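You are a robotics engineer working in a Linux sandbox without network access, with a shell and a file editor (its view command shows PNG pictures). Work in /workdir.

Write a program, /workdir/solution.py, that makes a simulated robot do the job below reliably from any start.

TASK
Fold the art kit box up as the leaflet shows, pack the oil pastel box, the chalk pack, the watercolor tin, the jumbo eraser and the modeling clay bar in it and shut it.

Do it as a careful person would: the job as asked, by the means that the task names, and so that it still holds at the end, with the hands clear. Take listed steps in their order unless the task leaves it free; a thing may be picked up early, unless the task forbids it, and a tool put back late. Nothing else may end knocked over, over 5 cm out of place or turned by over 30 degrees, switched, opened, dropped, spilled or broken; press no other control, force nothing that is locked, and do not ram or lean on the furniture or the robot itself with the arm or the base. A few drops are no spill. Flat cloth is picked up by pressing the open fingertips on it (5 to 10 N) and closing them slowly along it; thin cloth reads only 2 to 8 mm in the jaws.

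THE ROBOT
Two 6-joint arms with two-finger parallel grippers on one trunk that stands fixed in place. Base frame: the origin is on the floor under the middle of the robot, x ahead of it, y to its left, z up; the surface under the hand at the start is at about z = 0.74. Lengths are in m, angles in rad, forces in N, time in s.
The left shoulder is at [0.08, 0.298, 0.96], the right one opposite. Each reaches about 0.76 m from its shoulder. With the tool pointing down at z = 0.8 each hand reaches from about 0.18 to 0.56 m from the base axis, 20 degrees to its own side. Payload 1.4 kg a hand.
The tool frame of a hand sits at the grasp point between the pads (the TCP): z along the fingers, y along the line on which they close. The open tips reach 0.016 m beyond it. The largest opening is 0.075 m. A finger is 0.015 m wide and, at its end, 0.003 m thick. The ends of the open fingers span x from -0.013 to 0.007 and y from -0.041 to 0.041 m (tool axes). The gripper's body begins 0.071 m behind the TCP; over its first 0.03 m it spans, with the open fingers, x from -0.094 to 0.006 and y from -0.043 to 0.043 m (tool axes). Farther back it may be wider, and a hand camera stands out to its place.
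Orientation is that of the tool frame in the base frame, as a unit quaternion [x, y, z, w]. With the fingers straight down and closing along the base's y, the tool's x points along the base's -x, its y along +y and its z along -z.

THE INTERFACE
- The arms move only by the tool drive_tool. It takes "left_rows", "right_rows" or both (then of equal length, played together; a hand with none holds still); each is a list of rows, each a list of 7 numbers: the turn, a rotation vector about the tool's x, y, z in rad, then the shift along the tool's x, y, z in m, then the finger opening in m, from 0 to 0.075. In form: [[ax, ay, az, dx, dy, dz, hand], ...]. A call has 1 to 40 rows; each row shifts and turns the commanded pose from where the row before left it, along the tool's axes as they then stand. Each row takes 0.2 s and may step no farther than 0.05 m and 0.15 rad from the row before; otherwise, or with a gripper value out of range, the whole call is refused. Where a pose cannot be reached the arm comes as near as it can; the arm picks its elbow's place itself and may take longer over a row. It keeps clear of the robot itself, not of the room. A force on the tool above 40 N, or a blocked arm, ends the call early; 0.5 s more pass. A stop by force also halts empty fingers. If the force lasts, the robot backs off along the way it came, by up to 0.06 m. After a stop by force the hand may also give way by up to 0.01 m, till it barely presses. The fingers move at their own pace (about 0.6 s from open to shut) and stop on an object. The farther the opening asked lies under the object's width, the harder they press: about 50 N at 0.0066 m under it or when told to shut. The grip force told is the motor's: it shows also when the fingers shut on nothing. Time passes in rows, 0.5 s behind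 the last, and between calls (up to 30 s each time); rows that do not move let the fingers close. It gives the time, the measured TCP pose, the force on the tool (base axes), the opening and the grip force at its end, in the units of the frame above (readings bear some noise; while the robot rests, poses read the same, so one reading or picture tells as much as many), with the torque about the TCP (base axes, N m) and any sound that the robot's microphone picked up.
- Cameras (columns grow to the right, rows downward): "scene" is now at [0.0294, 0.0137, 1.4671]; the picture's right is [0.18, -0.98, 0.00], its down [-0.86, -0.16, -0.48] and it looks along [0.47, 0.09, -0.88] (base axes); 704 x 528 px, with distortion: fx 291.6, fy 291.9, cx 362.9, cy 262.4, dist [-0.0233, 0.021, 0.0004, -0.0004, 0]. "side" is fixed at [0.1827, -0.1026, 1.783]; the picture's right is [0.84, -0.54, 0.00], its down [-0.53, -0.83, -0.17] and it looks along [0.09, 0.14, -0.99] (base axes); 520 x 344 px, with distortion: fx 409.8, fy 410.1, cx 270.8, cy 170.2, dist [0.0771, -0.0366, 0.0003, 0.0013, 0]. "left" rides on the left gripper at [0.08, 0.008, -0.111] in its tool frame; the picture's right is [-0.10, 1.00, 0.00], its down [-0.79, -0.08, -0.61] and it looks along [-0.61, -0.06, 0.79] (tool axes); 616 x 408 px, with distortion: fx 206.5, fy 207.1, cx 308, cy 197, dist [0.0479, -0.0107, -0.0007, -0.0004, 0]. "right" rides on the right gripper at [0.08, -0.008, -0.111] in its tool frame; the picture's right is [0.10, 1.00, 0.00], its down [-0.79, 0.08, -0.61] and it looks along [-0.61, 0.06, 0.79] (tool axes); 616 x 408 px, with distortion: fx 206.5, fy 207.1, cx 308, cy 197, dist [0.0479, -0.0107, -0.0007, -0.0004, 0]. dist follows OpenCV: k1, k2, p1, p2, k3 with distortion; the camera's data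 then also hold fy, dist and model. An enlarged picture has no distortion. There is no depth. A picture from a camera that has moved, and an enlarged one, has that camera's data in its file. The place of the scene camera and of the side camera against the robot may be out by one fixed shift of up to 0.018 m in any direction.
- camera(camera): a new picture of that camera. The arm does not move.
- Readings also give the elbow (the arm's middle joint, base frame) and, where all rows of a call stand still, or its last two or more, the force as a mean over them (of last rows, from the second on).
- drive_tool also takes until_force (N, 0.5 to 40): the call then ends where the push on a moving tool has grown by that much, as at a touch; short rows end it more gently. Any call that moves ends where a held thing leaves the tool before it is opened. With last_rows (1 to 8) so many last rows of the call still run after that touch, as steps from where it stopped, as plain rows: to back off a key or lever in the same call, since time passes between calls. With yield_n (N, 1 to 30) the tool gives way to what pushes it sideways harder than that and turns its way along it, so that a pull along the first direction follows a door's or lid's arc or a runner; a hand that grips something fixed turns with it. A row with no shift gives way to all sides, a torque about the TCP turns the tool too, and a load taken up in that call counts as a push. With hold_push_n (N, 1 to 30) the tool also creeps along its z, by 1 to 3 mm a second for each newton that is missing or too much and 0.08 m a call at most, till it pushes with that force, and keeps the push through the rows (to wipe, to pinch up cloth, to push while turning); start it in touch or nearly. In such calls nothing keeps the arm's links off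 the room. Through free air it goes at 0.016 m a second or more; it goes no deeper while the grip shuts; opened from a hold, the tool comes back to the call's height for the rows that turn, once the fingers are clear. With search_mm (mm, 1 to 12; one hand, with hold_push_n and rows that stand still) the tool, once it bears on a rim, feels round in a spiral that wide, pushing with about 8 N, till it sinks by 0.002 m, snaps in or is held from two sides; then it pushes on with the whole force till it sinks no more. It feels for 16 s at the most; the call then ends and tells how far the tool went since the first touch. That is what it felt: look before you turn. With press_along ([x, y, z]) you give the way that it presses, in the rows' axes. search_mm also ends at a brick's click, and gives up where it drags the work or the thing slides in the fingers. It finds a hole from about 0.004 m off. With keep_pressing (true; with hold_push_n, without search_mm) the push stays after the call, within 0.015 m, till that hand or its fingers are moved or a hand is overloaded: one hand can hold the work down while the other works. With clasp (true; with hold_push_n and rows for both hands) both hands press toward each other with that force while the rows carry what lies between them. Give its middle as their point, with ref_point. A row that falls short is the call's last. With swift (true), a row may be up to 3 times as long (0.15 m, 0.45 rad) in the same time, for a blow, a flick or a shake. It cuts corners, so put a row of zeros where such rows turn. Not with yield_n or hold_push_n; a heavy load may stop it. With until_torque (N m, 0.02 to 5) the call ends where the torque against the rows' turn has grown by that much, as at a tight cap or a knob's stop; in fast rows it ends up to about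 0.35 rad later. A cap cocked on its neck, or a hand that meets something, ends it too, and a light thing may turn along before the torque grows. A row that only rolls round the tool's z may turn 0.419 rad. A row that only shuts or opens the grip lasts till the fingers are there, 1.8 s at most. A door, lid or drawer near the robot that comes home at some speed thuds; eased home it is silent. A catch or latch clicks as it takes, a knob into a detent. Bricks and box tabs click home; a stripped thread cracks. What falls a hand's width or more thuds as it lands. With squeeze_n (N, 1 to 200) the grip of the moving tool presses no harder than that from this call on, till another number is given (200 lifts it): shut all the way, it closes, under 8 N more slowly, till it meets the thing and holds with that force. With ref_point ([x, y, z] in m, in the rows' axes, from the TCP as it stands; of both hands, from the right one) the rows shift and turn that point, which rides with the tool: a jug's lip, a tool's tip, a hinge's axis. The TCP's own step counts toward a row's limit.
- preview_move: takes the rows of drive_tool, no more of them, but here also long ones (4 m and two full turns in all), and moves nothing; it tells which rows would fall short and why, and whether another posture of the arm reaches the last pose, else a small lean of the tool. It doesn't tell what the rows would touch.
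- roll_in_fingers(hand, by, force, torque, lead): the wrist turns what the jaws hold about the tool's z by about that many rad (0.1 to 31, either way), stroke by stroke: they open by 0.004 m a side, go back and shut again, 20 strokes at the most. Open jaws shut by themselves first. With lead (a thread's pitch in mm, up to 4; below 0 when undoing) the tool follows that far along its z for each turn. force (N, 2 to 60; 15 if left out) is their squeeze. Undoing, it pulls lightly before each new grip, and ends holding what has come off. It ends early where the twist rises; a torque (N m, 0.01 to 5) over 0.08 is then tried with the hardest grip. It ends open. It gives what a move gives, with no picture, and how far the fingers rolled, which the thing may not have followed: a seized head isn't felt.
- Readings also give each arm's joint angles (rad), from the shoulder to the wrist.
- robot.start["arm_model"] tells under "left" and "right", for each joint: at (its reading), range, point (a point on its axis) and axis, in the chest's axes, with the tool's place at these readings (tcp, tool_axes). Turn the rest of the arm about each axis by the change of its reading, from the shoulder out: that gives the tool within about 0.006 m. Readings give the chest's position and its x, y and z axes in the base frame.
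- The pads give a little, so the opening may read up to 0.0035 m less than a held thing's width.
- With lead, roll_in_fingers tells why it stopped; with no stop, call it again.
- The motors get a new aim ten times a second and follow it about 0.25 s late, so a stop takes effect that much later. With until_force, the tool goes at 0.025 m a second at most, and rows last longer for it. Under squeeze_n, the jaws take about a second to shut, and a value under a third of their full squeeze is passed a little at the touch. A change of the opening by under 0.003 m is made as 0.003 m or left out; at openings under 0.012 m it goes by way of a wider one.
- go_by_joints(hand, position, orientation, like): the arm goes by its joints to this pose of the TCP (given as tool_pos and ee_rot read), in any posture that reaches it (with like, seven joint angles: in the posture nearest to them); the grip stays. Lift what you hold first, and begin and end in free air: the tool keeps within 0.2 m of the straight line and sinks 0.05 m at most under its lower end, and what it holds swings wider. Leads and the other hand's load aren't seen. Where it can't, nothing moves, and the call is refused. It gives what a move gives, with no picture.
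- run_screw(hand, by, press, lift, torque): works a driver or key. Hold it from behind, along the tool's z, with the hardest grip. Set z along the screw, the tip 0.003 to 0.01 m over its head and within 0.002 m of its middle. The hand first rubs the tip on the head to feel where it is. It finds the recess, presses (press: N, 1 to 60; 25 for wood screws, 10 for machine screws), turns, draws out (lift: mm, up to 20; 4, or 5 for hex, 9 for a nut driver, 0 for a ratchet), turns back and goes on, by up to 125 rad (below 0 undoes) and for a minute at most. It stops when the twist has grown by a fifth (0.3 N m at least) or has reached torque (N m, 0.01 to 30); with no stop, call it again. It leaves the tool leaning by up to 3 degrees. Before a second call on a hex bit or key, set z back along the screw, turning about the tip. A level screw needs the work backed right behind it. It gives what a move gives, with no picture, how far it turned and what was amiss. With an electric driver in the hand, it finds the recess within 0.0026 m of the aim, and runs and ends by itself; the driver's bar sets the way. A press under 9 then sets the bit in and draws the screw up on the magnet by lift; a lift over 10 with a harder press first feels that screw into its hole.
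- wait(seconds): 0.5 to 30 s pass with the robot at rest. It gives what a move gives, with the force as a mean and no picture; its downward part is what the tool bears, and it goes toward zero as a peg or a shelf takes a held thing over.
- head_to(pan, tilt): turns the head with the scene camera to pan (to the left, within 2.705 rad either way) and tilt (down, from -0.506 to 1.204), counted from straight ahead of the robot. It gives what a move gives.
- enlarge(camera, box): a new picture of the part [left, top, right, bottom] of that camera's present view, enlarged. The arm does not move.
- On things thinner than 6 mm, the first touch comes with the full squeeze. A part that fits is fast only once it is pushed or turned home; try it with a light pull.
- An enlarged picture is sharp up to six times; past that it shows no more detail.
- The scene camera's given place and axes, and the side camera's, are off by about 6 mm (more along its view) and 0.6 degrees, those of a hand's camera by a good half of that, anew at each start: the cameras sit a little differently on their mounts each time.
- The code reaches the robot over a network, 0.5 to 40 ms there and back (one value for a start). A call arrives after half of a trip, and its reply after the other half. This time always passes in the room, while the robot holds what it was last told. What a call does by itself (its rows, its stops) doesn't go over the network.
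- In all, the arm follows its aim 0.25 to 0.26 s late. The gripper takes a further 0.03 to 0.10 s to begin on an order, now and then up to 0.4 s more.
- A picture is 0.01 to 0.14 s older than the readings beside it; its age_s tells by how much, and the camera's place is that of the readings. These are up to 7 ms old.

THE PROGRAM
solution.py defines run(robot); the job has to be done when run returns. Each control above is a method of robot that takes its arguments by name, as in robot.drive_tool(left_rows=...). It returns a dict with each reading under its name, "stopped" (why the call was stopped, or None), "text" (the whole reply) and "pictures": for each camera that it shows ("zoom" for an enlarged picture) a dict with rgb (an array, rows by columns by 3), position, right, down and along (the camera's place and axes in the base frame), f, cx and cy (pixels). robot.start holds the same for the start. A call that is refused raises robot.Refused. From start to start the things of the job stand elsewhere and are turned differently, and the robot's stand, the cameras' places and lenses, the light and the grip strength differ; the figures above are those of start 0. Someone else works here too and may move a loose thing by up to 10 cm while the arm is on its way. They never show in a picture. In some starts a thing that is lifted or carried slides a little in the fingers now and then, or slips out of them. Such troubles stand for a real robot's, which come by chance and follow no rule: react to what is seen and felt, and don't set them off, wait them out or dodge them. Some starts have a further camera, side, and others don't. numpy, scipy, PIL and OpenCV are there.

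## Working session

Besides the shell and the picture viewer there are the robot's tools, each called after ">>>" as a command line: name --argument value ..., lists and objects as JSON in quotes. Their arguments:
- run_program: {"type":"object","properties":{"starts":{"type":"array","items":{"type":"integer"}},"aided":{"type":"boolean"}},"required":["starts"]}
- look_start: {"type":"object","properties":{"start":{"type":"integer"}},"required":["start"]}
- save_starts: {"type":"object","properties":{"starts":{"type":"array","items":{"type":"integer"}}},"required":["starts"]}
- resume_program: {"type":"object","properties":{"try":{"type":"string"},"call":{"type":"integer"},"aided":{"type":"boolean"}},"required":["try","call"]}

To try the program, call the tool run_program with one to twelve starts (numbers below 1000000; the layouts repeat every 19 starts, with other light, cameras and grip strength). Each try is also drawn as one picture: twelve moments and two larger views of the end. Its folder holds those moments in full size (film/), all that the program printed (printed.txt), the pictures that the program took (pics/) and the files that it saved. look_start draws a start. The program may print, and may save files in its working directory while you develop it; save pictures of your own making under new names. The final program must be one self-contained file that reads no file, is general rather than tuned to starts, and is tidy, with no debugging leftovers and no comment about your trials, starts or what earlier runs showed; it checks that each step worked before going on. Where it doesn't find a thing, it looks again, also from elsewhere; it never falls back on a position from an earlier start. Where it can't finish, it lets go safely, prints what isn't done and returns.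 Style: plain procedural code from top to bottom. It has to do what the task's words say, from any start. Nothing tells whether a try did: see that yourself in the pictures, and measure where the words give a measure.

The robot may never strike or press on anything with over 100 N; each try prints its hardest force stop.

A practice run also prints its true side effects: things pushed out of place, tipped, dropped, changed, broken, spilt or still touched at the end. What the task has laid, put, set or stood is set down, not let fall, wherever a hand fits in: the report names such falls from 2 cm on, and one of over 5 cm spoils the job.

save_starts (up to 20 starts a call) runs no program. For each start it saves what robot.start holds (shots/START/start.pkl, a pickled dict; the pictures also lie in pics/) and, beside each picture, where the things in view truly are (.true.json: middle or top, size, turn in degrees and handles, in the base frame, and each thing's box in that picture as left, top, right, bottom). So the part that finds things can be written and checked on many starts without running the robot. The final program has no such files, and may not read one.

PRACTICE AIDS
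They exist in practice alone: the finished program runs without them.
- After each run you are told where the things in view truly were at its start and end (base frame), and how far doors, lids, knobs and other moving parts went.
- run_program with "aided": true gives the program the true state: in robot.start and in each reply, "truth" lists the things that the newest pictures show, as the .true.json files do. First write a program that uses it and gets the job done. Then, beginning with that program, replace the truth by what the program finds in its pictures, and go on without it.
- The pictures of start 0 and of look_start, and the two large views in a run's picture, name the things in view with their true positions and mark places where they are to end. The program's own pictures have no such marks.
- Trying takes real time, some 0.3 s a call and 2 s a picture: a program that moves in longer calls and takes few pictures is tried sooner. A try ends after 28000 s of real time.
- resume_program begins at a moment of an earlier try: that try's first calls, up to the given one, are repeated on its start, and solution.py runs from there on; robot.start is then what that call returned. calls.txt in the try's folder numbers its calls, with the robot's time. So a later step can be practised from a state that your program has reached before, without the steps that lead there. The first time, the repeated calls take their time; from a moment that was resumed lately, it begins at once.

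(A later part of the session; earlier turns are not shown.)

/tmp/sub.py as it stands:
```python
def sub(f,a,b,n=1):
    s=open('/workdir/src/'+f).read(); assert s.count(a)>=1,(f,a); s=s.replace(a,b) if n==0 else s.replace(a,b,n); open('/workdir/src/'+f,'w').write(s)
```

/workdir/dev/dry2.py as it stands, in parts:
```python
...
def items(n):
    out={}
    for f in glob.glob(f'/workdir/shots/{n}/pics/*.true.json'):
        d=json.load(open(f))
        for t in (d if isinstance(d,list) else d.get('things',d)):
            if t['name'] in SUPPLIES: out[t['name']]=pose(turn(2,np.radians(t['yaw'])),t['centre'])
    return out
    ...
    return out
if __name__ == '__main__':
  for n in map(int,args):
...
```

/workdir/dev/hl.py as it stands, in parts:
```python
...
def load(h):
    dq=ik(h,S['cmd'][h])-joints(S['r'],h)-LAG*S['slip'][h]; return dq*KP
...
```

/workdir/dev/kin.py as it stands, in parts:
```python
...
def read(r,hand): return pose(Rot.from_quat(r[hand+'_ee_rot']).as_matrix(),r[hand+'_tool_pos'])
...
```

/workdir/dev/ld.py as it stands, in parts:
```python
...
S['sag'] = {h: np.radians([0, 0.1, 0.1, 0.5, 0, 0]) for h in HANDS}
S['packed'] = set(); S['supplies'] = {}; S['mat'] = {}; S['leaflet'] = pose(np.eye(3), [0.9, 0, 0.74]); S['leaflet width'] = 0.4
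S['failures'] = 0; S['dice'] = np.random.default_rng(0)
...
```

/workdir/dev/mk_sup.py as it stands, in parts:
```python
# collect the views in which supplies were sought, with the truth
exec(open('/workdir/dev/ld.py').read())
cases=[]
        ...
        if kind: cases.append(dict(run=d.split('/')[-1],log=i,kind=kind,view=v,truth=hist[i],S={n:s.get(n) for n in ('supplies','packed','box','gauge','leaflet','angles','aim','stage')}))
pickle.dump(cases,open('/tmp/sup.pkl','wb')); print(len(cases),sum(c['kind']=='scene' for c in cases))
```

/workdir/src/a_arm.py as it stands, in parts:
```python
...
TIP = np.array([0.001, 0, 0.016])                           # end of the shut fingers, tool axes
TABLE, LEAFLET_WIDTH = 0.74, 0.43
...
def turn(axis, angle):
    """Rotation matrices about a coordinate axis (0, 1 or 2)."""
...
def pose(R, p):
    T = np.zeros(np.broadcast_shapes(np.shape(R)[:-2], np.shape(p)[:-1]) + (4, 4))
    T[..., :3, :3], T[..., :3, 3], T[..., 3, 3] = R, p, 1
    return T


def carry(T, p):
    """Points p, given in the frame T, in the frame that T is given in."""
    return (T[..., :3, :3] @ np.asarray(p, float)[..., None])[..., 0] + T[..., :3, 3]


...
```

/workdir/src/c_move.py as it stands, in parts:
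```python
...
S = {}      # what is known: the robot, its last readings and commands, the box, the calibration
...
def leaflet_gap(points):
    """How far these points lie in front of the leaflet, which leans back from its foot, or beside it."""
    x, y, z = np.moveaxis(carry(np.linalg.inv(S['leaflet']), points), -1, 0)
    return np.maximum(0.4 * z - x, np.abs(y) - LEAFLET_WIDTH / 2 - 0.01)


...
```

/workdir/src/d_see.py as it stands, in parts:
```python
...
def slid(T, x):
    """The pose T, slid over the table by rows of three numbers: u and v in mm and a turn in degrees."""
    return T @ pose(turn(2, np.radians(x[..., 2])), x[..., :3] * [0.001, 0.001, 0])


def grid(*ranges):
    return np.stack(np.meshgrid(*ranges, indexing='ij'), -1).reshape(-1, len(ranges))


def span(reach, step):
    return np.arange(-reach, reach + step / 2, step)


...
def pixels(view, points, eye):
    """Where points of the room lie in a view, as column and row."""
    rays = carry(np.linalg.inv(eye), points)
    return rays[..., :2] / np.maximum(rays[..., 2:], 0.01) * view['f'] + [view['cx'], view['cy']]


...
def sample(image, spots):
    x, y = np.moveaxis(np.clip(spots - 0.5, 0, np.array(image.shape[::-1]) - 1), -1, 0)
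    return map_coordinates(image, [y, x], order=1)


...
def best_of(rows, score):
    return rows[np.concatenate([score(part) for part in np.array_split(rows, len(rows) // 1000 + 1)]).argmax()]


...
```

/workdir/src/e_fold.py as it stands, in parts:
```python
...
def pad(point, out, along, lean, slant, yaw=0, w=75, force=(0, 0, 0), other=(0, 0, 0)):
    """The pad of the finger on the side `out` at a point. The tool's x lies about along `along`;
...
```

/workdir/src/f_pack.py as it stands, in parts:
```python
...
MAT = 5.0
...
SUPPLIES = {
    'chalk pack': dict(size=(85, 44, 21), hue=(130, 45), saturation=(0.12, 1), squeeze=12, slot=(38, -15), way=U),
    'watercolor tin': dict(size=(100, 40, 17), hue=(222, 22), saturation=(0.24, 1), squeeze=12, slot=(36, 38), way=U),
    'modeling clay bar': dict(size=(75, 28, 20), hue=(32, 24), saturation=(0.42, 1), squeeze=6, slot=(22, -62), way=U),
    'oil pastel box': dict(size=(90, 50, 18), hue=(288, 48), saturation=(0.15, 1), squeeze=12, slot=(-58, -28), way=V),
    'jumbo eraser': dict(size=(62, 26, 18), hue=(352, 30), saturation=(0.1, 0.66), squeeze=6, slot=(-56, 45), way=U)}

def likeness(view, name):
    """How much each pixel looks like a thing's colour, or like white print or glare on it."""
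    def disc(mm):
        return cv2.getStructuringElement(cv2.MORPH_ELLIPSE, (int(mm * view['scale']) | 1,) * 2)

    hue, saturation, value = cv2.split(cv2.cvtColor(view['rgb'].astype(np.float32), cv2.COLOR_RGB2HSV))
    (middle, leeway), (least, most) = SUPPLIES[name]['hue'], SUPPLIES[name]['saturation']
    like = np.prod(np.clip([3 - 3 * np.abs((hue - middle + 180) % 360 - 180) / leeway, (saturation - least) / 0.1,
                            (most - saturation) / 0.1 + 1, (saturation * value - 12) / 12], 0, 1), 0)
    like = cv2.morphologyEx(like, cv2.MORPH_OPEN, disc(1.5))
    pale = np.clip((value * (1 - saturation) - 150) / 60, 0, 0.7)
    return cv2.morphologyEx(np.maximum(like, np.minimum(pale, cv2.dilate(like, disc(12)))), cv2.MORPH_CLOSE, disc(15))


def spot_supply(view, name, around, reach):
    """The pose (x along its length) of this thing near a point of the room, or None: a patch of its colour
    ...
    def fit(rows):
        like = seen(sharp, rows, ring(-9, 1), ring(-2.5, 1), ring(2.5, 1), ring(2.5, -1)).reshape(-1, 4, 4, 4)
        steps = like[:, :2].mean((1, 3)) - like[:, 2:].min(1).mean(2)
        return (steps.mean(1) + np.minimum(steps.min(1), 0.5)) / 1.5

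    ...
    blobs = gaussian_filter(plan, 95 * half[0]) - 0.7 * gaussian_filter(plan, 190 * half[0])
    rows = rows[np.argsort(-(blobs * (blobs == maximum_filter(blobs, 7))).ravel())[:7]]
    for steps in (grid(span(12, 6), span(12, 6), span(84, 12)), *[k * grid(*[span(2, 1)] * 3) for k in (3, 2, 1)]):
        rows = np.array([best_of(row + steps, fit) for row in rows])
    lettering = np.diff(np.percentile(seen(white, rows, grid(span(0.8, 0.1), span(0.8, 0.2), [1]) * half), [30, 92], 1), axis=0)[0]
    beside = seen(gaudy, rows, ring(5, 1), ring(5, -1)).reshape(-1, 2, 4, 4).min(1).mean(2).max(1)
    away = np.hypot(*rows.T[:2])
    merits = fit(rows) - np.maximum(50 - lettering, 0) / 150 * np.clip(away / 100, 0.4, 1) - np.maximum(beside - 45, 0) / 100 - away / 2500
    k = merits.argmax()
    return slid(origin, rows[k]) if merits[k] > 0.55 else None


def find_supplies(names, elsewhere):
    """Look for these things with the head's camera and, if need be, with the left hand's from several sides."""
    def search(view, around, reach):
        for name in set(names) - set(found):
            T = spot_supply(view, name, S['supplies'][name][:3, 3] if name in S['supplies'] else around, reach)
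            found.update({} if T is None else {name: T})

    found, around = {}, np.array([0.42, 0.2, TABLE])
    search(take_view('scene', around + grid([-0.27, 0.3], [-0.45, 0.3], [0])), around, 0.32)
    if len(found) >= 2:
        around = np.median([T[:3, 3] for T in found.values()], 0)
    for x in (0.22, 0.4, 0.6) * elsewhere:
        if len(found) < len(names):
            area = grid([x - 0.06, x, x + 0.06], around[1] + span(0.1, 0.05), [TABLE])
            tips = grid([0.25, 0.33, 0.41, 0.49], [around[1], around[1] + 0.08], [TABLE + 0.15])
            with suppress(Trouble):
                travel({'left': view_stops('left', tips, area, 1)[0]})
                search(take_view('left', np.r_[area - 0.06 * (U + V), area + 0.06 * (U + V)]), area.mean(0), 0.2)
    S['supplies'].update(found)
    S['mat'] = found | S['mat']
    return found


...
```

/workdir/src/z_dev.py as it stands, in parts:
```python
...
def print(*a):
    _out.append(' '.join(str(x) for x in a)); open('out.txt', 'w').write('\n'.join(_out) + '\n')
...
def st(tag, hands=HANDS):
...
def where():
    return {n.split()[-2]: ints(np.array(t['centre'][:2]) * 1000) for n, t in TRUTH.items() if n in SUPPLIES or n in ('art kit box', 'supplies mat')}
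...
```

```bash
cd /workdir; cat > dev/t_sup.py <<'EOF'
exec(open('/workdir/dev/ld.py').read())
import collections
src=open('/workdir/src/f_pack.py').read()
exec(src.replace("    k = merits.argmax()\n","    k = merits.argmax(); S['dbg']=(merits[k],fit(rows)[k],lettering[k],beside[k],slid(origin,rows[k]))\n"))
C=pickle.load(open('/tmp/sup.pkl','rb'))
def prep(c):
    v=dict(c['view']); v['rgb']=cv2.imdecode(v['png'],1); return v
def truth(c,n):
    t=c['truth'][n]; T=pose(turn(2,np.radians(t['yaw'])),t['centre']); g=c['S']['gauge']
    return g@T if g is not None else T
def err(T,G): return 1000*np.linalg.norm((T-G)[:2,3]), abs((np.degrees(np.arctan2(T[1,0],T[0,0])-np.arctan2(G[1,0],G[0,0]))+90)%180-90)
def jobs(kind,cap=3):
    seen=collections.Counter()
    for k,c in enumerate(C):
        if c['kind']!=kind: continue
        s=c['S']
        if kind=='hand':
            h=c['view']['camera']; p=carry(s['aim'][h]['T'],TIP)
            if not s['supplies']: continue
            n=min(s['supplies'],key=lambda n:np.linalg.norm(s['supplies'][n][:2,3]-p[:2]))
            if np.linalg.norm(s['supplies'][n][:2,3]-p[:2])<0.03 and p[2]<0.82: yield k,c,n,s['supplies'][n][:3,3],0.04
        else:
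            key=(c['run'],len(s['packed']),s['stage']); seen[key]+=1
            if seen[key]>cap: continue
            for n in SUPPLIES: yield k,c,n,(s['supplies'][n][:3,3] if n in s['supplies'] else np.array([0.42,0.2,TABLE])),0.32
if __name__=='__main__':
    kind=sys.argv[1]; part=int(sys.argv[2]) if len(sys.argv)>2 else None; st=collections.Counter(); ms=[]; es=[]
    for j,(k,c,n,around,reach) in enumerate(jobs(kind,1)):
        if part is not None and k%2!=part: continue
        S.update({a:b for a,b in c['S'].items() if b is not None}); T=spot_supply(prep(c),n,around,reach); G=truth(c,n); d=S['dbg']; e=err(d[4],G); ok=e[0]<12 and e[1]<12
        tag='ok' if T is not None and ok else 'MISS' if T is None else 'WRONG'; st[tag]+=1
        if ok: ms.append(d[0]); es.append(e)
        if tag!='ok': print(k,c['run'],c['log'],n.split()[-2],'packed'*(n in c['S']['packed']),tag,'merit %.2f fit %.2f let %.0f bes %.0f'%d[:4],'err %.0f %.0f'%e,'moved %.0f'%(1000*np.linalg.norm(around[:2]-G[:2,3])))
    print(st,'merits',np.percentile(ms,[0,5,25,50]),'err',np.percentile(es,[50,90],axis=0).ravel())
EOF
time python3 dev/t_sup.py hand
```

```text
52 105_start0 114 watercolor  MISS merit 0.16 fit 0.17 let 180 bes 41 err 31 83 moved 3
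53 105_start0 121 pastel  MISS merit 0.24 fit 0.25 let 172 bes 25 err 27 90 moved 1
70 105_start10 134 chalk  MISS merit 0.13 fit 0.14 let 121 bes 35 err 27 74 moved 2
76 105_start10 164 pastel  MISS merit 0.32 fit 0.33 let 194 bes 29 err 17 36 moved 2
79 105_start10 174 pastel  MISS merit 0.38 fit 0.38 let 184 bes 17 err 9 31 moved 2
80 105_start10 183 jumbo  MISS merit 0.48 fit 0.48 let 70 bes 17 err 12 12 moved 2
83 105_start10 192 jumbo  MISS merit 0.43 fit 0.44 let 61 bes 40 err 15 11 moved 2
96 105_start13 162 clay  MISS merit 0.29 fit 0.37 let 58 bes 50 err 63 19 moved 3
116 105_start14 116 watercolor  MISS merit 0.42 fit 0.44 let 157 bes 40 err 45 81 moved 1
121 105_start14 145 pastel  MISS merit 0.14 fit 0.25 let 218 bes 55 err 30 0 moved 2
135 105_start15 184 clay  MISS merit 0.46 fit 0.47 let 208 bes 44 err 24 40 moved 3
143 105_start15 203 clay  MISS merit 0.37 fit 0.38 let 168 bes 37 err 21 37 moved 3
144 105_start15 210 jumbo  MISS merit 0.42 fit 0.42 let 233 bes 35 err 17 30 moved 5
147 105_start15 219 jumbo  MISS merit 0.44 fit 0.45 let 150 bes 21 err 8 36 moved 13
156 105_start16 145 chalk  MISS merit 0.28 fit 0.28 let 128 bes 25 err 17 31 moved 1
157 105_start16 147 chalk  MISS merit 0.24 fit 0.25 let 148 bes 39 err 33 90 moved 1
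158 105_start16 149 chalk  MISS merit 0.48 fit 0.49 let 190 bes 37 err 16 1 moved 0
160 105_start16 163 pastel  MISS merit 0.23 fit 0.25 let 134 bes 25 err 31 89 moved 1
213 105_start3 150 chalk  MISS merit 0.23 fit 0.25 let 151 bes 40 err 30 1 moved 3
214 105_start3 157 watercolor  MISS merit 0.21 fit 0.23 let 123 bes 25 err 46 77 moved 4
215 105_start3 164 pastel  MISS merit 0.28 fit 0.29 let 188 bes 26 err 16 1 moved 3
249 105_start4 193 clay  WRONG merit 0.65 fit 0.70 let 53 bes 48 err 56 57 moved 2
253 105_start4 205 clay  WRONG merit 0.62 fit 0.69 let 62 bes 49 err 52 55 moved 3
257 105_start4 217 clay  WRONG merit 0.68 fit 0.70 let 50 bes 45 err 54 55 moved 3
261 105_start4 229 clay  WRONG merit 0.60 fit 0.68 let 59 bes 51 err 55 55 moved 3
268 105_start6 118 chalk  MISS merit 0.39 fit 0.40 let 155 bes 37 err 21 1 moved 2
269 105_start6 125 watercolor  MISS merit 0.30 fit 0.31 let 175 bes 37 err 21 0 moved 3
316 105_start9 175 pastel  MISS merit 0.23 fit 0.25 let 179 bes 23 err 39 89 moved 4
319 105_start9 186 pastel  MISS merit 0.23 fit 0.24 let 182 bes 25 err 30 1 moved 4
328 107_start38 351 chalk  MISS merit 0.22 fit 0.24 let 170 bes 40 err 29 80 moved 6
331 107_start38 360 watercolor  MISS merit 0.25 fit 0.27 let 153 bes 42 err 35 52 moved 2
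343 107_start38 411 clay  MISS merit 0.47 fit 0.54 let 23 bes 19 err 10 2 moved 4
346 107_start38 420 pastel  MISS merit 0.23 fit 0.25 let 180 bes 32 err 29 1 moved 1
352 107_start38 451 clay  MISS merit 0.13 fit 0.22 let 19 bes 45 err 33 63 moved 2
353 107_start38 458 pastel  MISS merit 0.19 fit 0.24 let 182 bes 50 err 27 1 moved 1
362 107_start39 448 pastel  MISS merit 0.23 fit 0.25 let 175 bes 23 err 36 89 moved 2
366 107_start39 464 pastel  MISS merit 0.26 fit 0.40 let 226 bes 58 err 23 19 moved 2
374 107_start41 450 chalk  MISS merit 0.36 fit 0.37 let 149 bes 44 err 17 1 moved 3
379 107_start41 463 watercolor  MISS merit 0.21 fit 0.23 let 190 bes 30 err 42 85 moved 4
382 107_start41 472 clay  MISS merit 0.40 fit 0.44 let 128 bes 47 err 20 42 moved 33
387 107_start41 495 chalk  MISS merit 0.34 fit 0.35 let 186 bes 42 err 23 1 moved 3
388 107_start41 502 watercolor  WRONG merit 0.90 fit 0.90 let 172 bes 14 err 14 1 moved 4
389 107_start41 509 clay  WRONG merit 0.64 fit 0.67 let 176 bes 33 err 56 20 moved 4
390 107_start41 511 clay  MISS merit 0.13 fit 0.49 let 100 bes 79 err 74 47 moved 56
413 107_start43 316 chalk  WRONG merit 0.56 fit 0.57 let 142 bes 35 err 16 1 moved 3
416 107_start43 337 pastel  MISS merit 0.24 fit 0.25 let 160 bes 40 err 23 0 moved 3
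420 107_start43 353 pastel  WRONG merit 0.59 fit 0.59 let 166 bes 28 err 8 15 moved 2
442 107_start49 398 watercolor  MISS merit 0.52 fit 0.52 let 218 bes 38 err 9 0 moved 3
445 107_start49 407 clay  MISS merit 0.18 fit 0.23 let 38 bes 41 err 41 84 moved 3
448 107_start49 416 pastel  MISS merit 0.24 fit 0.25 let 172 bes 13 err 30 89 moved 2
454 107_start49 447 pastel  MISS merit 0.24 fit 0.25 let 192 bes 24 err 28 90 moved 2
470 107_start54 307 chalk  MISS merit 0.21 fit 0.22 let 140 bes 42 err 29 90 moved 1
473 107_start54 316 watercolor  MISS merit 0.14 fit 0.26 let 203 bes 56 err 26 59 moved 1
479 107_start54 349 chalk  MISS merit 0.22 fit 0.24 let 156 bes 46 err 29 2 moved 1
480 107_start54 356 watercolor  MISS merit 0.27 fit 0.28 let 167 bes 37 err 15 0 moved 1
486 107_start55 379 chalk  MISS merit 0.37 fit 0.38 let 133 bes 36 err 20 1 moved 3
491 107_start55 402 pastel  MISS merit 0.47 fit 0.48 let 148 bes 22 err 17 26 moved 4
496 107_start55 425 pastel  MISS merit 0.46 fit 0.47 let 157 bes 35 err 28 28 moved 4
Counter({'ok': 83, 'MISS': 50, 'WRONG': 8}) merits [0.47 0.59 0.93 0.95] err [3.53 0.56 7.56 1.87]
real	0m19.607s
user	0m19.284s
sys	0m0.473s
```

```bash
cd /workdir; cat > /tmp/v_sup.py <<'EOF'
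import sys; ks=[a.split(':') for a in sys.argv[1:]]; __name__='x'
exec(open('/workdir/dev/t_sup.py').read())
ims=[]
for k,n in ks:
    c=C[int(k)]; n=[m for m in SUPPLIES if n in m][0]; v=prep(c); G=truth(c,n); half=np.array(SUPPLIES[n]['size'])/2000
    im=v['rgb'].copy(); lk=np.repeat((255*likeness(v,n)).astype(np.uint8)[...,None],3,2)
    P=pixels(v,carry(G,np.array([[1,1,1],[1,-1,1],[-1,-1,1],[-1,1,1]])*half),v['eye']).astype(np.int32)
    for i in (im,lk): cv2.polylines(i,[P],True,(255,0,0),1)
    both=np.hstack([im,lk]); ims.append(cv2.resize(both,(900,int(900*both.shape[0]/both.shape[1]))))
H=max(i.shape[0] for i in ims); ims=[np.pad(i,((0,H-i.shape[0]),(0,0),(0,0))) for i in ims]+[np.zeros((H,900,3),np.uint8)]*(len(ims)%2)
cv2.imwrite('/tmp/v.png',np.vstack([np.hstack(ims[i:i+2]) for i in range(0,len(ims),2)])[...,::-1])
EOF
python3 /tmp/v_sup.py 346:pastel 328:chalk 331:tin 343:clay 470:chalk 442:tin
```

```text
(no output)
```

View /tmp/v.png

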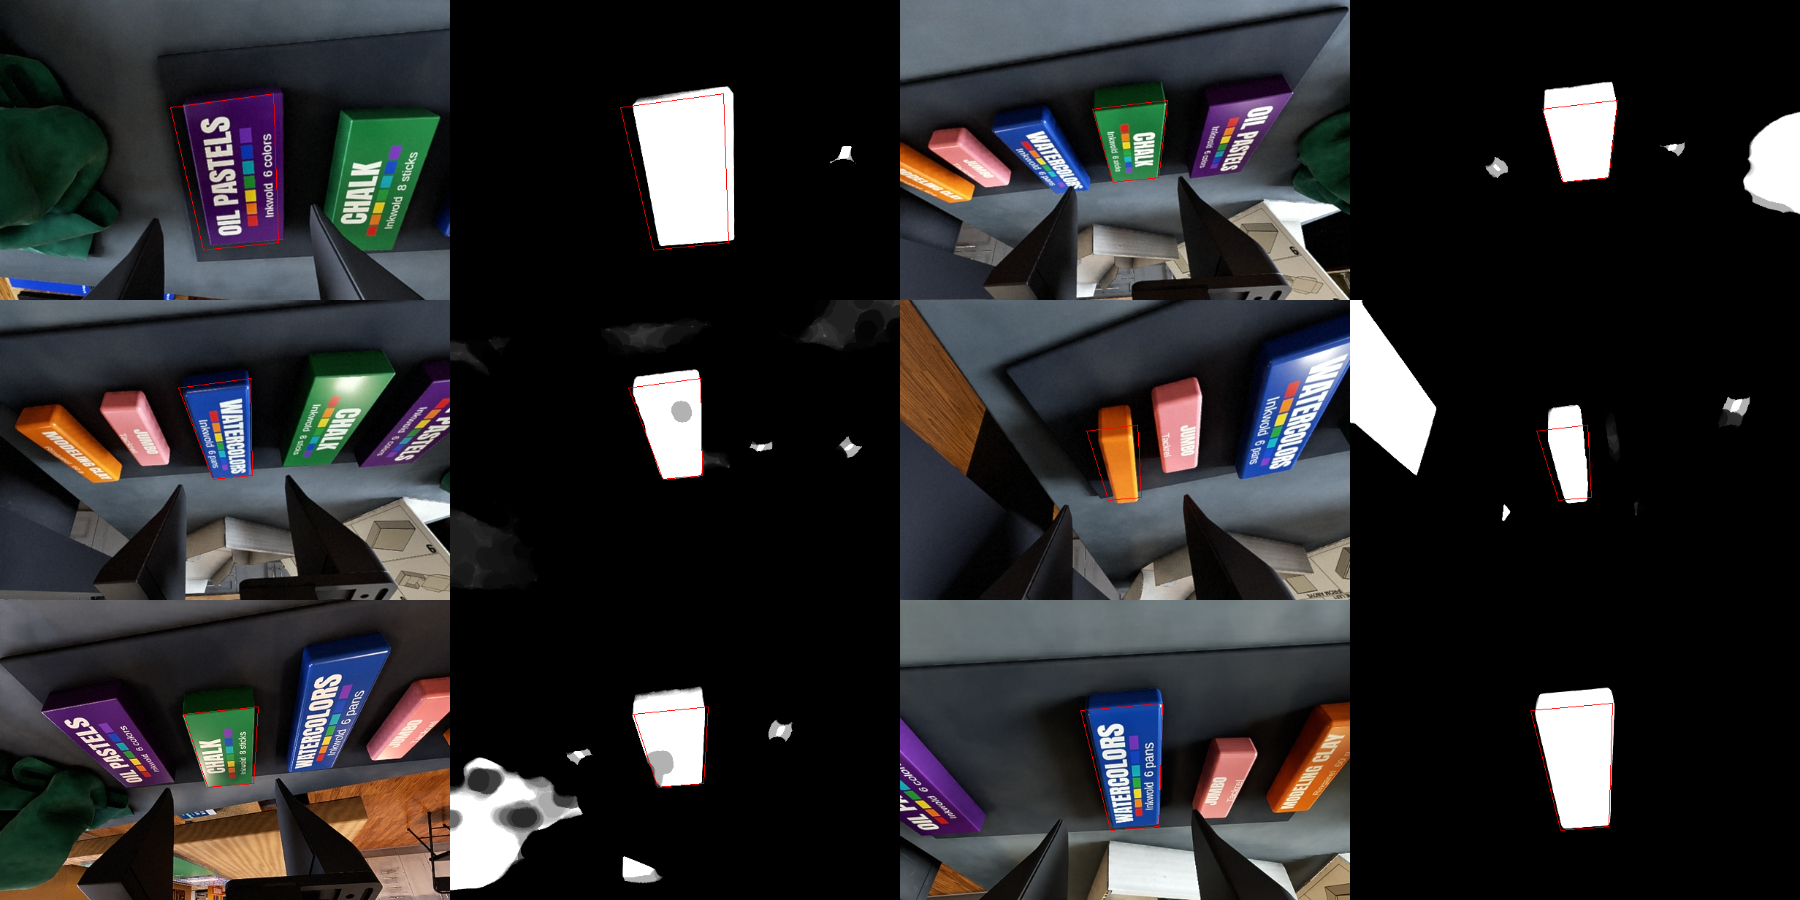

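```bash
cd /workdir; cat > /tmp/ed4.py <<'EOF'
exec(open('/tmp/sub.py').read())
s=open('/workdir/src/f_pack.py').read()
a=s.index('def likeness(view, name):'); b=s.index('def find_supplies')
s=s[:a]+'''def likeness(view, name, richer):
    """How much each pixel looks like a thing's colour, so much richer than the least, or like white print or glare on it."""
    def disc(mm):
        return cv2.getStructuringElement(cv2.MORPH_ELLIPSE, (int(mm * view['scale']) | 1,) * 2)

    hue, saturation, value = cv2.split(cv2.cvtColor(view['rgb'].astype(np.float32), cv2.COLOR_RGB2HSV))
    (middle, leeway), (least, most) = SUPPLIES[name]['hue'], SUPPLIES[name]['saturation']
    like = np.prod(np.clip([3 - 3 * np.abs((hue - middle + 180) % 360 - 180) / leeway, (saturation - least - richer) / 0.1,
                            (most - saturation) / 0.1 + 1, (saturation * value - 12) / 12], 0, 1), 0)
    like = cv2.morphologyEx(like, cv2.MORPH_OPEN, disc(1.5))
    pale = np.clip((value * (1 - saturation) - 150) / 60, 0, 0.7)
    like = cv2.morphologyEx(np.maximum(like, np.minimum(pale, cv2.dilate(like, disc(12)))), cv2.MORPH_CLOSE, disc(15))
    return cv2.GaussianBlur(like, (0, 0), 1.2 * view['scale'])


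def best_patch(view, like, size, around, reach):
    """The merit and pose (x along its length) of the patch near a point of the room that is most like a block of
    this size: of its shape in the likeness, with white print on it, nothing gaudy around it, and not on the leaflet."""
    half = np.array(size) / 2000
    origin = pose(np.eye(3), [*around[:2], TABLE + MAT / 1000 + half[2]])
    white, gaudy = view['rgb'].min(2).astype(float), np.ptp(view['rgb'], axis=2).astype(float)
    ends, sides = (grid([-1, 1], [-0.7, -0.25, 0.25, 0.7])[:, k] for k in ([0, 1], [1, 0]))

    def ring(mm, level):
        return np.c_[np.r_[ends, sides] * half[:2] + mm / 1000 * np.trunc(np.r_[ends, sides]), np.full(16, level * half[2])]

    def seen(image, rows, *points):
        spots = pixels(view, carry(slid(origin, rows)[:, None], np.concatenate(points)), view['eye'])
        return np.where(((spots > 0) & (spots < image.shape[::-1])).all(-1), sample(image, spots), 0.4)

    def fit(rows):
        shades = seen(like, rows, ring(-9, 1), ring(-2.5, 1), ring(2.5, 1), ring(2.5, -1)).reshape(-1, 4, 4, 4)
        steps = shades[:, :2].mean((1, 3)) - shades[:, 2:].min(1).mean(2)
        return (steps.mean(1) + np.minimum(steps.min(1), 0.5)) / 1.5

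    places = span(1000 * reach + 60, 5)
    rows = grid(places, places, [0])
    plan = seen(like, rows, [half * Z]).reshape(len(places), -1)
    blobs = gaussian_filter(plan, 95 * half[0]) - 0.7 * gaussian_filter(plan, 190 * half[0])
    peaks = (blobs * (blobs == maximum_filter(blobs, 7))).ravel() * (np.abs(rows).max(1) <= 1000 * reach)
    rows = np.r_[[[0, 0, 0]], rows[np.argsort(-peaks)[:min(6, np.sum(peaks > 0))]]]
    for steps in (grid(span(12, 6), span(12, 6), span(84, 12)), *[k * grid(*[span(2, 1)] * 3) for k in (3, 2, 1)]):
        rows = np.array([best_of(row + steps, fit) for row in rows])
    poses, away = slid(origin, rows), np.hypot(*rows.T[:2])
    lettering = np.diff(np.percentile(seen(white, rows, grid(span(0.8, 0.1), span(0.8, 0.2), [1]) * half), [30, 92], 1), axis=0)[0]
    beside = seen(gaudy, rows, ring(5, 1), ring(5, -1)).reshape(-1, 2, 4, 4).min(1).mean(2).max(1)
    hidden = leaflet_gap(np.linspace(poses[:, :3, 3], view['eye'][:3, 3], 20)).min(0) < 0
    merits = (fit(rows) - np.maximum(50 - lettering, 0) / 150 * np.clip(away / 100, 0.4, 1) - np.maximum(beside - 45, 0) / 100
              - away / 2500 - hidden)
    return merits.max(), poses[merits.argmax()]


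def spot_supply(view, name, around, reach):
    """The pose of this thing near a point of the room, or None. A bar may lie on its side, too."""
    length, width, height = SUPPLIES[name]['size']
    patches = []
    for richer in (0, 0.15, 0.3):
        like = likeness(view, name, richer)
        for size, cost in [((length, width, height), 0)] + [((length, height, width), 0.1)] * (width < 1.5 * height):
            if not patches or max(merit for merit, _ in patches) < 0.8:
                merit, T = best_patch(view, like, size, around, reach)
                patches.append((merit - cost, T))
    merit, T = max(patches, key=lambda patch: patch[0])
    return T if merit > 0.55 else None


'''+s[b:]
open('/workdir/src/f_pack.py','w').write(s)
t=open('/workdir/dev/t_sup.py').read()
t=t.replace('''src.replace("    k = merits.argmax()\\n","    k = merits.argmax(); S['dbg']=(merits[k],fit(rows)[k],lettering[k],beside[k],slid(origin,rows[k]))\\n")''',
'''src.replace("    return T if merit > 0.55","    S['dbg']=(merit,len(patches),[m for m,_ in patches].index(merit),0,T)\\n    return T if merit > 0.55")''').replace("'merit %.2f fit %.2f let %.0f bes %.0f'","'merit %.2f n %d k %d %d'")
open('/workdir/dev/t_sup.py','w').write(t)
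EOF
python3 /tmp/ed4.py; (time python3 dev/t_sup.py hand) > /tmp/o1.txt 2>&1 & (time timeout 200 python3 dev/t_sup.py scene 0) 2>&1 | tail -40; wait; cat /tmp/o1.txt
```

```text
36 104_start42 355 watercolor  MISS merit 0.30 n 3 k 0 0 err 284 78 moved 2
36 104_start42 355 clay  MISS merit 0.49 n 6 k 1 0 err 291 35 moved 3
36 104_start42 355 pastel  MISS merit 0.54 n 3 k 0 0 err 9 13 moved 1
36 104_start42 355 jumbo  MISS merit 0.50 n 6 k 5 0 err 49 78 moved 3
124 105_start15 49 jumbo  WRONG merit 0.68 n 6 k 3 0 err 17 2 moved 66
170 105_start16 213 jumbo packed MISS merit 0.50 n 6 k 4 0 err 3 1 moved 3
178 105_start18 152 clay  MISS merit 0.32 n 6 k 4 0 err 219 81 moved 41
228 105_start4 116 pastel  MISS merit 0.46 n 3 k 0 0 err 10 13 moved 241
234 105_start4 148 pastel  MISS merit 0.55 n 3 k 0 0 err 10 13 moved 2
370 107_start41 443 clay  WRONG merit 0.67 n 6 k 1 0 err 34 9 moved 250
500 107_start61 51 pastel  MISS merit 0.46 n 3 k 0 0 err 10 13 moved 240
Counter({'ok': 254, 'MISS': 9, 'WRONG': 2}) merits [0.5  0.83 0.9  0.94] err [2.6  0.61 3.89 1.48]

real	0m49.328s
user	0m48.806s
sys	0m0.492s
144 105_start15 210 jumbo  MISS merit 0.47 n 6 k 1 0 err 14 1 moved 5
362 107_start39 448 pastel  WRONG merit 0.93 n 1 k 0 0 err 12 0 moved 2
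366 107_start39 464 pastel  WRONG merit 0.80 n 3 k 2 0 err 19 0 moved 2
389 107_start41 509 clay  MISS merit 0.22 n 6 k 0 0 err 29 33 moved 4
390 107_start41 511 clay  MISS merit 0.33 n 6 k 3 0 err 55 25 moved 56
428 107_start44 388 watercolor  MISS merit 0.07 n 3 k 0 0 err 53 70 moved 52
496 107_start55 425 pastel  WRONG merit 0.87 n 1 k 0 0 err 20 2 moved 4
Counter({'ok': 134, 'MISS': 4, 'WRONG': 3}) merits [0.55 0.77 0.93 0.95] err [3.78 0.49 7.03 1.38]

real	0m22.526s
user	0m21.833s
sys	0m0.342s
```

```bash
cd /workdir; sed -i 's/likeness(v,n)/likeness(v,n,0)/' /tmp/v_sup.py; python3 /tmp/v_sup.py 36:tin 370:clay 500:pastel 389:clay 144:jumbo 178:clay & timeout 200 python3 dev/t_sup.py scene 1; wait
```

```text
13 104_start22 47 clay  WRONG merit 0.69 n 6 k 1 0 err 33 20 moved 251
15 104_start22 509 watercolor packed MISS merit -0.40 n 3 k 0 0 err 198 73 moved 173
17 104_start25 47 watercolor  WRONG merit 0.60 n 3 k 2 0 err 7 13 moved 103
35 104_start42 47 pastel  MISS merit 0.40 n 3 k 0 0 err 9 13 moved 241
37 104_start42 392 pastel  MISS merit 0.52 n 3 k 2 0 err 15 23 moved 1
125 105_start15 155 jumbo  WRONG merit 0.68 n 6 k 3 0 err 17 3 moved 66
145 105_start15 216 jumbo  WRONG merit 0.76 n 6 k 3 0 err 16 1 moved 5
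227 105_start4 49 pastel  MISS merit 0.44 n 3 k 0 0 err 15 23 moved 241
369 107_start41 49 clay  MISS merit 0.30 n 6 k 0 0 err 409 6 moved 250
391 107_start41 519 clay  WRONG merit 0.78 n 6 k 1 0 err 36 10 moved 56
501 107_start61 334 pastel  MISS merit 0.46 n 3 k 0 0 err 10 13 moved 240
Counter({'ok': 289, 'MISS': 6, 'WRONG': 5}) merits [0.68 0.82 0.9  0.94] err [2.45 0.56 3.88 1.38]
```

View /tmp/v.png

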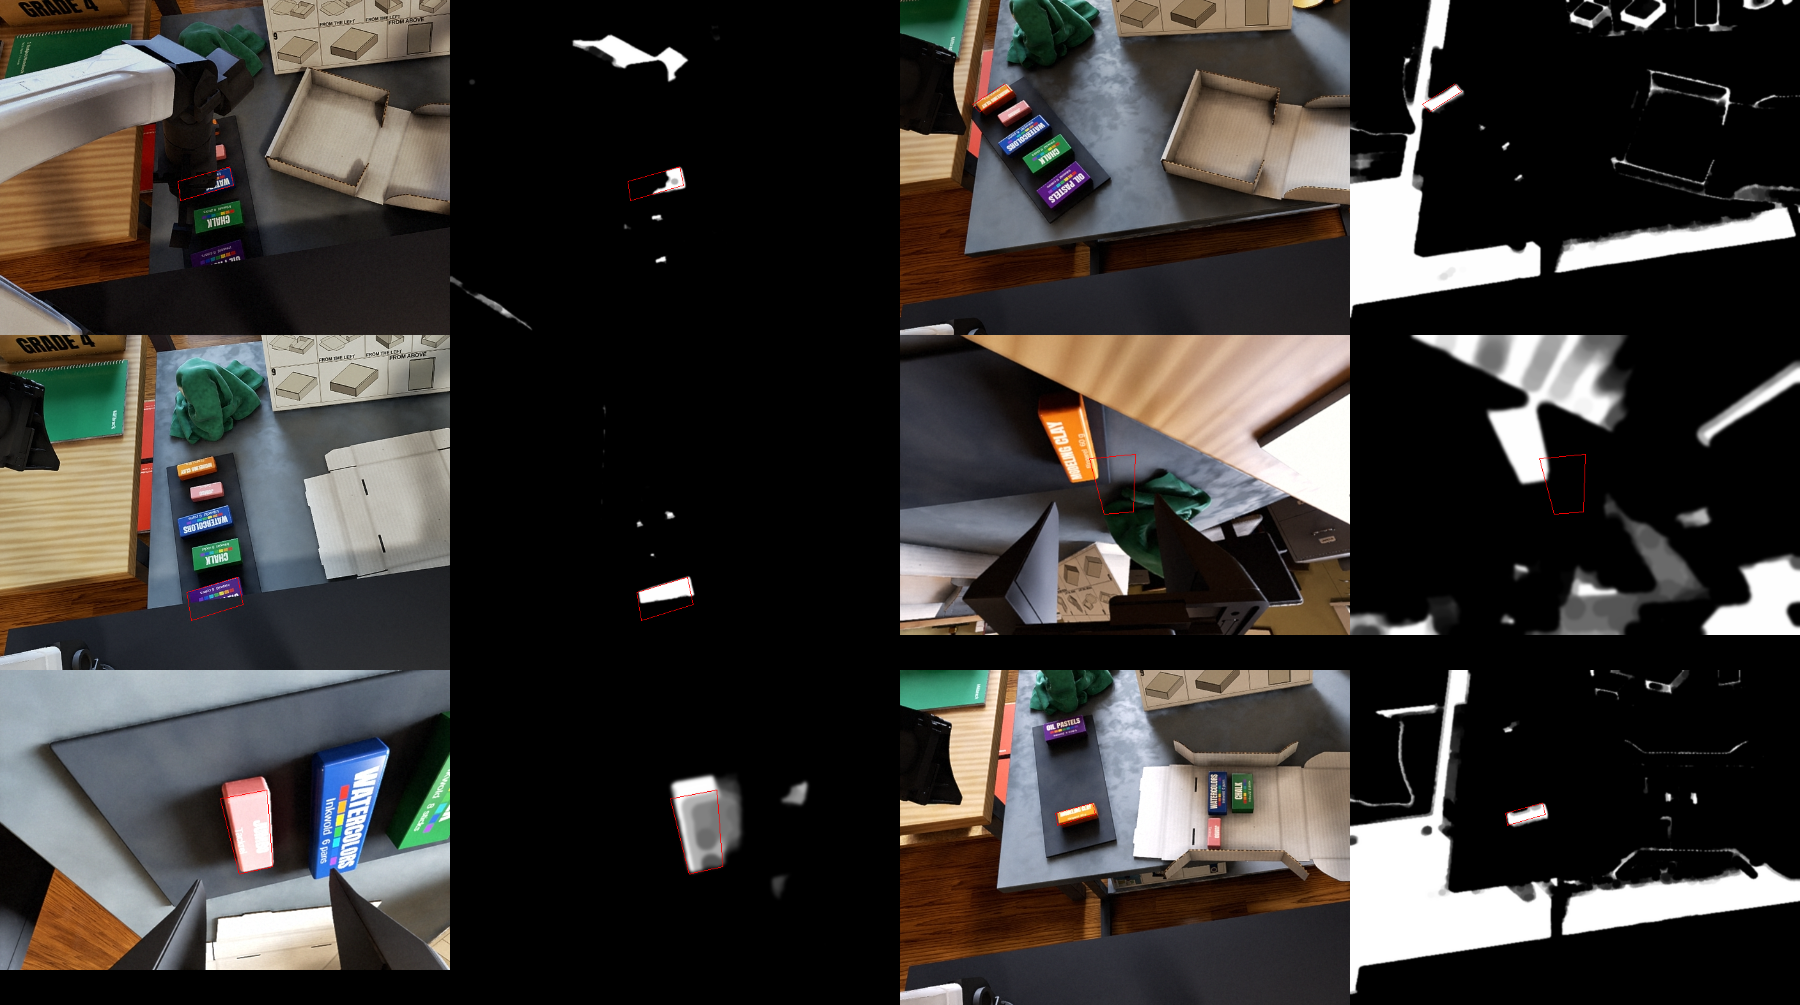

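```bash
cd /workdir; cat > /tmp/ed5.py <<'EOF'
exec(open('/tmp/sub.py').read())
sub('f_pack.py','''    peaks = (blobs * (blobs == maximum_filter(blobs, 7))).ravel() * (np.abs(rows).max(1) <= 1000 * reach)
    rows = np.r_[[[0, 0, 0]], rows[np.argsort(-peaks)[:min(6, np.sum(peaks > 0))]]]
''','''    peaks = (blobs * (blobs == maximum_filter(blobs, 7))).ravel() * (np.abs(rows).max(1) <= 1000 * reach)
    rows = np.r_[[[0, 0, 0]], rows[np.argsort(-peaks / (300 + np.hypot(*rows.T[:2])))[:min(8, np.sum(peaks > 0.03))]]]
''')
EOF
python3 /tmp/ed5.py; python3 - <<'EOF'
__name__='x'
exec(open('/workdir/dev/t_sup.py').read())
for k,c,n,around,reach in jobs('scene',9):
    if k in (178,13,369,370,391,17,170) and n.split()[-2] in ('clay','watercolor','jumbo') or c['run']=='107_start41' and c['log']>540 and 'clay' in n or c['run']=='107_start61' and 'tin' in n and k%3==0:
        S.update({a:b for a,b in c['S'].items() if b is not None}); T=spot_supply(prep(c),n,around,reach); G=truth(c,n); d=S['dbg']; e=err(d[4],G)
        print(k,c['run'],c['log'],n.split()[-2],'packed'*(n in c['S']['packed']),'merit %.2f n %d k %d %d'%d[:4],'err %.0f %.0f'%e,'moved %.0f'%(1000*np.linalg.norm(around[:2]-G[:2,3])))
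EOF
```

```text
13 104_start22 47 watercolor  merit 0.91 n 1 k 0 0 err 5 1 moved 143
13 104_start22 47 clay  merit 0.72 n 6 k 2 0 err 4 2 moved 251
13 104_start22 47 jumbo  merit 0.85 n 1 k 0 0 err 4 1 moved 193
17 104_start25 47 watercolor  merit 0.60 n 3 k 2 0 err 7 13 moved 103
17 104_start25 47 clay  merit 0.90 n 1 k 0 0 err 3 1 moved 215
17 104_start25 47 jumbo  merit 0.93 n 1 k 0 0 err 3 0 moved 156
170 105_start16 213 watercolor packed merit 0.93 n 1 k 0 0 err 4 1 moved 4
170 105_start16 213 clay packed merit 0.81 n 1 k 0 0 err 2 1 moved 6
170 105_start16 213 jumbo packed merit 0.50 n 6 k 4 0 err 3 1 moved 3
178 105_start18 152 watercolor packed merit 0.93 n 1 k 0 0 err 4 0 moved 1
178 105_start18 152 clay  merit 0.89 n 1 k 0 0 err 3 1 moved 41
178 105_start18 152 jumbo packed merit 0.85 n 1 k 0 0 err 2 0 moved 4
369 107_start41 49 watercolor  merit 0.88 n 1 k 0 0 err 4 0 moved 140
369 107_start41 49 clay  merit 0.68 n 6 k 2 0 err 4 1 moved 250
369 107_start41 49 jumbo  merit 0.88 n 1 k 0 0 err 3 1 moved 191
370 107_start41 443 watercolor  merit 0.93 n 1 k 0 0 err 4 0 moved 4
370 107_start41 443 clay  merit 0.67 n 6 k 1 0 err 34 9 moved 250
370 107_start41 443 jumbo  merit 0.95 n 1 k 0 0 err 3 2 moved 3
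391 107_start41 519 watercolor packed merit 0.82 n 1 k 0 0 err 4 1 moved 10
391 107_start41 519 clay  merit 0.78 n 6 k 1 0 err 36 10 moved 56
391 107_start41 519 jumbo packed merit 0.96 n 5 k 4 0 err 0 1 moved 6
398 107_start41 545 clay  merit 0.44 n 6 k 0 0 err 383 51 moved 341
399 107_start41 546 clay  merit 0.45 n 6 k 0 0 err 383 51 moved 338
400 107_start41 551 clay  merit 0.44 n 6 k 0 0 err 383 52 moved 338
401 107_start41 552 clay  merit 0.44 n 6 k 0 0 err 383 51 moved 338
402 107_start41 557 clay  merit 0.44 n 6 k 0 0 err 383 52 moved 338
501 107_start61 334 watercolor  merit 0.85 n 2 k 1 0 err 2 0 moved 91
513 107_start61 376 watercolor  merit 0.56 n 3 k 1 0 err 19 24 moved 64
525 107_start61 414 watercolor  merit 0.95 n 3 k 2 0 err 3 1 moved 63
534 107_start61 433 watercolor  merit 0.51 n 3 k 1 0 err 20 26 moved 63
540 107_start61 450 watercolor  merit 0.95 n 3 k 2 0 err 3 1 moved 63
```

```bash
cd /workdir; cat > /tmp/ed6.py <<'EOF'
exec(open('/tmp/sub.py').read())
sub('f_pack.py','''    """The pose of this thing near a point of the room, or None. A bar may lie on its side, too."""''',
'''    """The pose of this thing near a point of the room, or None. A bar may lie on its side, too.
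    It takes a clearer sight to move what was set in the box."""''')
sub('f_pack.py',"    return T if merit > 0.55 else None","    return T if merit > 0.55 + 0.2 * (name in S['packed']) else None")
EOF
python3 /tmp/ed6.py; python3 - <<'EOF'
__name__='x'
exec(open('/workdir/dev/t_sup.py').read())
for k in (398,400):
    c=C[k]; n='modeling clay bar'; S.update({a:b for a,b in c['S'].items() if b is not None}); G=truth(c,n); T=spot_supply(prep(c),n,G[:3,3]+[0.005,0.005,0],0.32); d=S['dbg']; print(k,d[:3],err(d[4],G))
EOF
grep -n "41" /dev/null; sed -n 50,62p runs/107_start41/out.txt | cut -c1-200; grep -h " feel " runs/107_start*/out.txt | grep -o "|[lr] \[[-0-9 ]*\] e\[[-0-9 ]*\] F\[[-0-9 ]*\] w7[45]" | awk '{print $2,$3,$4,$5,$6,$7}' | tr '\n' ';'
```

```text
398 (np.float64(0.9350254601217491), 3, 2) (np.float64(1.4142135623730963), np.float64(1.1950213501685027))
400 (np.float64(0.9337807959295494), 3, 2) (np.float64(1.4142135623730963), np.float64(1.1950213501685027))
== 298.4 far {'far': 14} 2s
plan 2.68 right [136 7 16] [[-0.2, -0.94, -0.26], [-0.05, 0.27, -0.96]] [-45.   0.   3.] [[0.72, 0.66, 0.21], [0.28, 0.0, -0.96]]
123 feel |l [-49 -5 6] e[-4 -5 3] F[2 -1 -20] w0 |r [169 1 -2] e[-4 1 -2] F[0 -0 -4] w75 |box [19 3 1] -13 0 
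124 push |l [-46 1 8] e[0 0 0] F[0 0 0] w0 |r [133 11 2] e[0 0 0] F[0 0 0] w75 |box [19 3 1] -13 0 
trouble: 124 stopped in row 5 (right hand): the arm was blocked (hand on something outside); the commanded pose is now the measured one
   ! 125 ['left hand out of reach, approached as far as the arm can: row 6 (row 6: the arm would meet the other arm; short by 0.015 m and 0.017 rad)']
125 let_go |l [-59 6 39] e[-0 6 -22] F[-3 0 5] w8 |r [126 8 2] e[-6 -4 -0] F[1 0 -0] w75 |box [18 4 1] -13 0 
126 let_go |l [-59 6 39] e[-0 5 -22] F[-3 0 5] w8 |r [125 -5 51] e[-9 -4 -5] F[2 1 -3] w75 |box [15 3 2] -13 0 
look 6 @133 m0.99 0.395 -0.129 -13  | err [-0 1] -0.4
== 335.6 far {'far': 14} 9s
plan 3.17 right [136 7 15] [[-0.2, -0.94, -0.26], [-0.05, 0.27, -0.96]] [-45.   0.   3.] [[0.72, 0.66, 0.21], [0.28, 0.0, -0.96]]
138 feel |l [-49 -4 6] e[-4 -4 3] F[2 -1 -20] w0 |r [171 1 -1] e[-2 1 -0] F[1 0 -5] w75 |box [19 2 1] -13 0 
139 push |l [-47 -1 6] e[-2 -1 3] F[8 -1 -19] w0 |r [165 5 0] e[1 5 2] F[-9 -1 -3] w75 |box [19 2 1] -13 0 
[170 1 0] e[-3 1 0];[-172 30 3] e[0 -0 3];[-1 212 1] e[-1 2 -1];[-3 209 1] e[-3 -1 -0];[1 -370 1] e[1 1 1];[171 31 -1] e[-2 1 -1];[-175 29 3] e[-2 -1 3];[-1 210 -1] e[-1 -0 -3];[-0 209 -1] e[-0 -1 -1];[3 -370 1] e[3 0 1];[169 -32 0] e[-4 -2 0];[165 -59 -0] e[-8 1 -0];[169 1 -2] e[-4 1 -2];[171 1 -1] e[-2 1 -0];[-175 -0 0] e[-2 -0 0];[-2 208 0] e[-2 -2 0];[-2 208 2] e[-2 -2 1];[-4 -365 -0] e[-4 6 1];[-175 30 2] e[-2 -0 2];[171 3 -2] e[-2 3 -2];[-3 209 -2] e[-3 -1 -3];[1 -368 2] e[1 3 3];[170 60 -3] e[-3 0 -3];[-175 29 2] e[-3 -1 2];[-175 30 1] e[-2 0 1];[-174 31 1] e[-2 1 0];[-175 30 1] e[-3 0 0];[-0 210 -2] e[-0 -0 -3];[-1 213 -2] e[-1 3 -2];[-0 -371 1] e[-0 0 3];[-2 -370 1] e[-2 1 1];[169 1 -1] e[-4 1 -1];[-176 58 1] e[-3 -2 1];[-2 211 -1] e[-2 0 -2];[-28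 212 -0] e[-3 1 0];[-4 210 -1] e[-4 -0 -1];[172 31 -2] e[-1 1 -2];[-175 28 3] e[-2 -2 3];[-3 210 -3] e[-3 -1 -4];[-4 207 -3] e[-4 -3 -2];[0 -369 1] e[0 2 2];[-175 29 4] e[-2 -1 4];[173 59 1] e[-0 -1 1];[-1 210 2] e[-1 -1 -0];[-2 211 2] e[-2 1 -0];[1 -370 2] e[1 1 1];[169 -2 -4] e[-4 -2 -4];[-175 -30 5] e[-2 -0 5];[-2 210 1] e[-2 -0 -2];[-2 -368 -1] e[-2 2 1];[-175 -0 1] e[-2 -0 1];[173 30 -1] e[-0 0 -1];[-2 209 -2] e[-2 -2 -3];[-1 208 -3] e[-1 -2 -2];[0 -367 1] e[0 3 1];[-0 -369 0] e[-0 2 0];[-172 -1 3] e[1 -1 3];[172 -6 2] e[-0 -6 2];[1 210 1] e[1 -1 -0];[0 210 2] e[0 -1 1];[-2 -371 3] e[-2 -0 2];[170 -1 -4] e[-2 -1 -4];[-174 -2 1] e[-2 -2 1];[-4 208 -4] e[-4 -3 -4];[-2 209 -3] e[-2 -2 -1];[1 -371 -1] e[1 -0 1];[0 -373 -1] e[0 -3 1];
```

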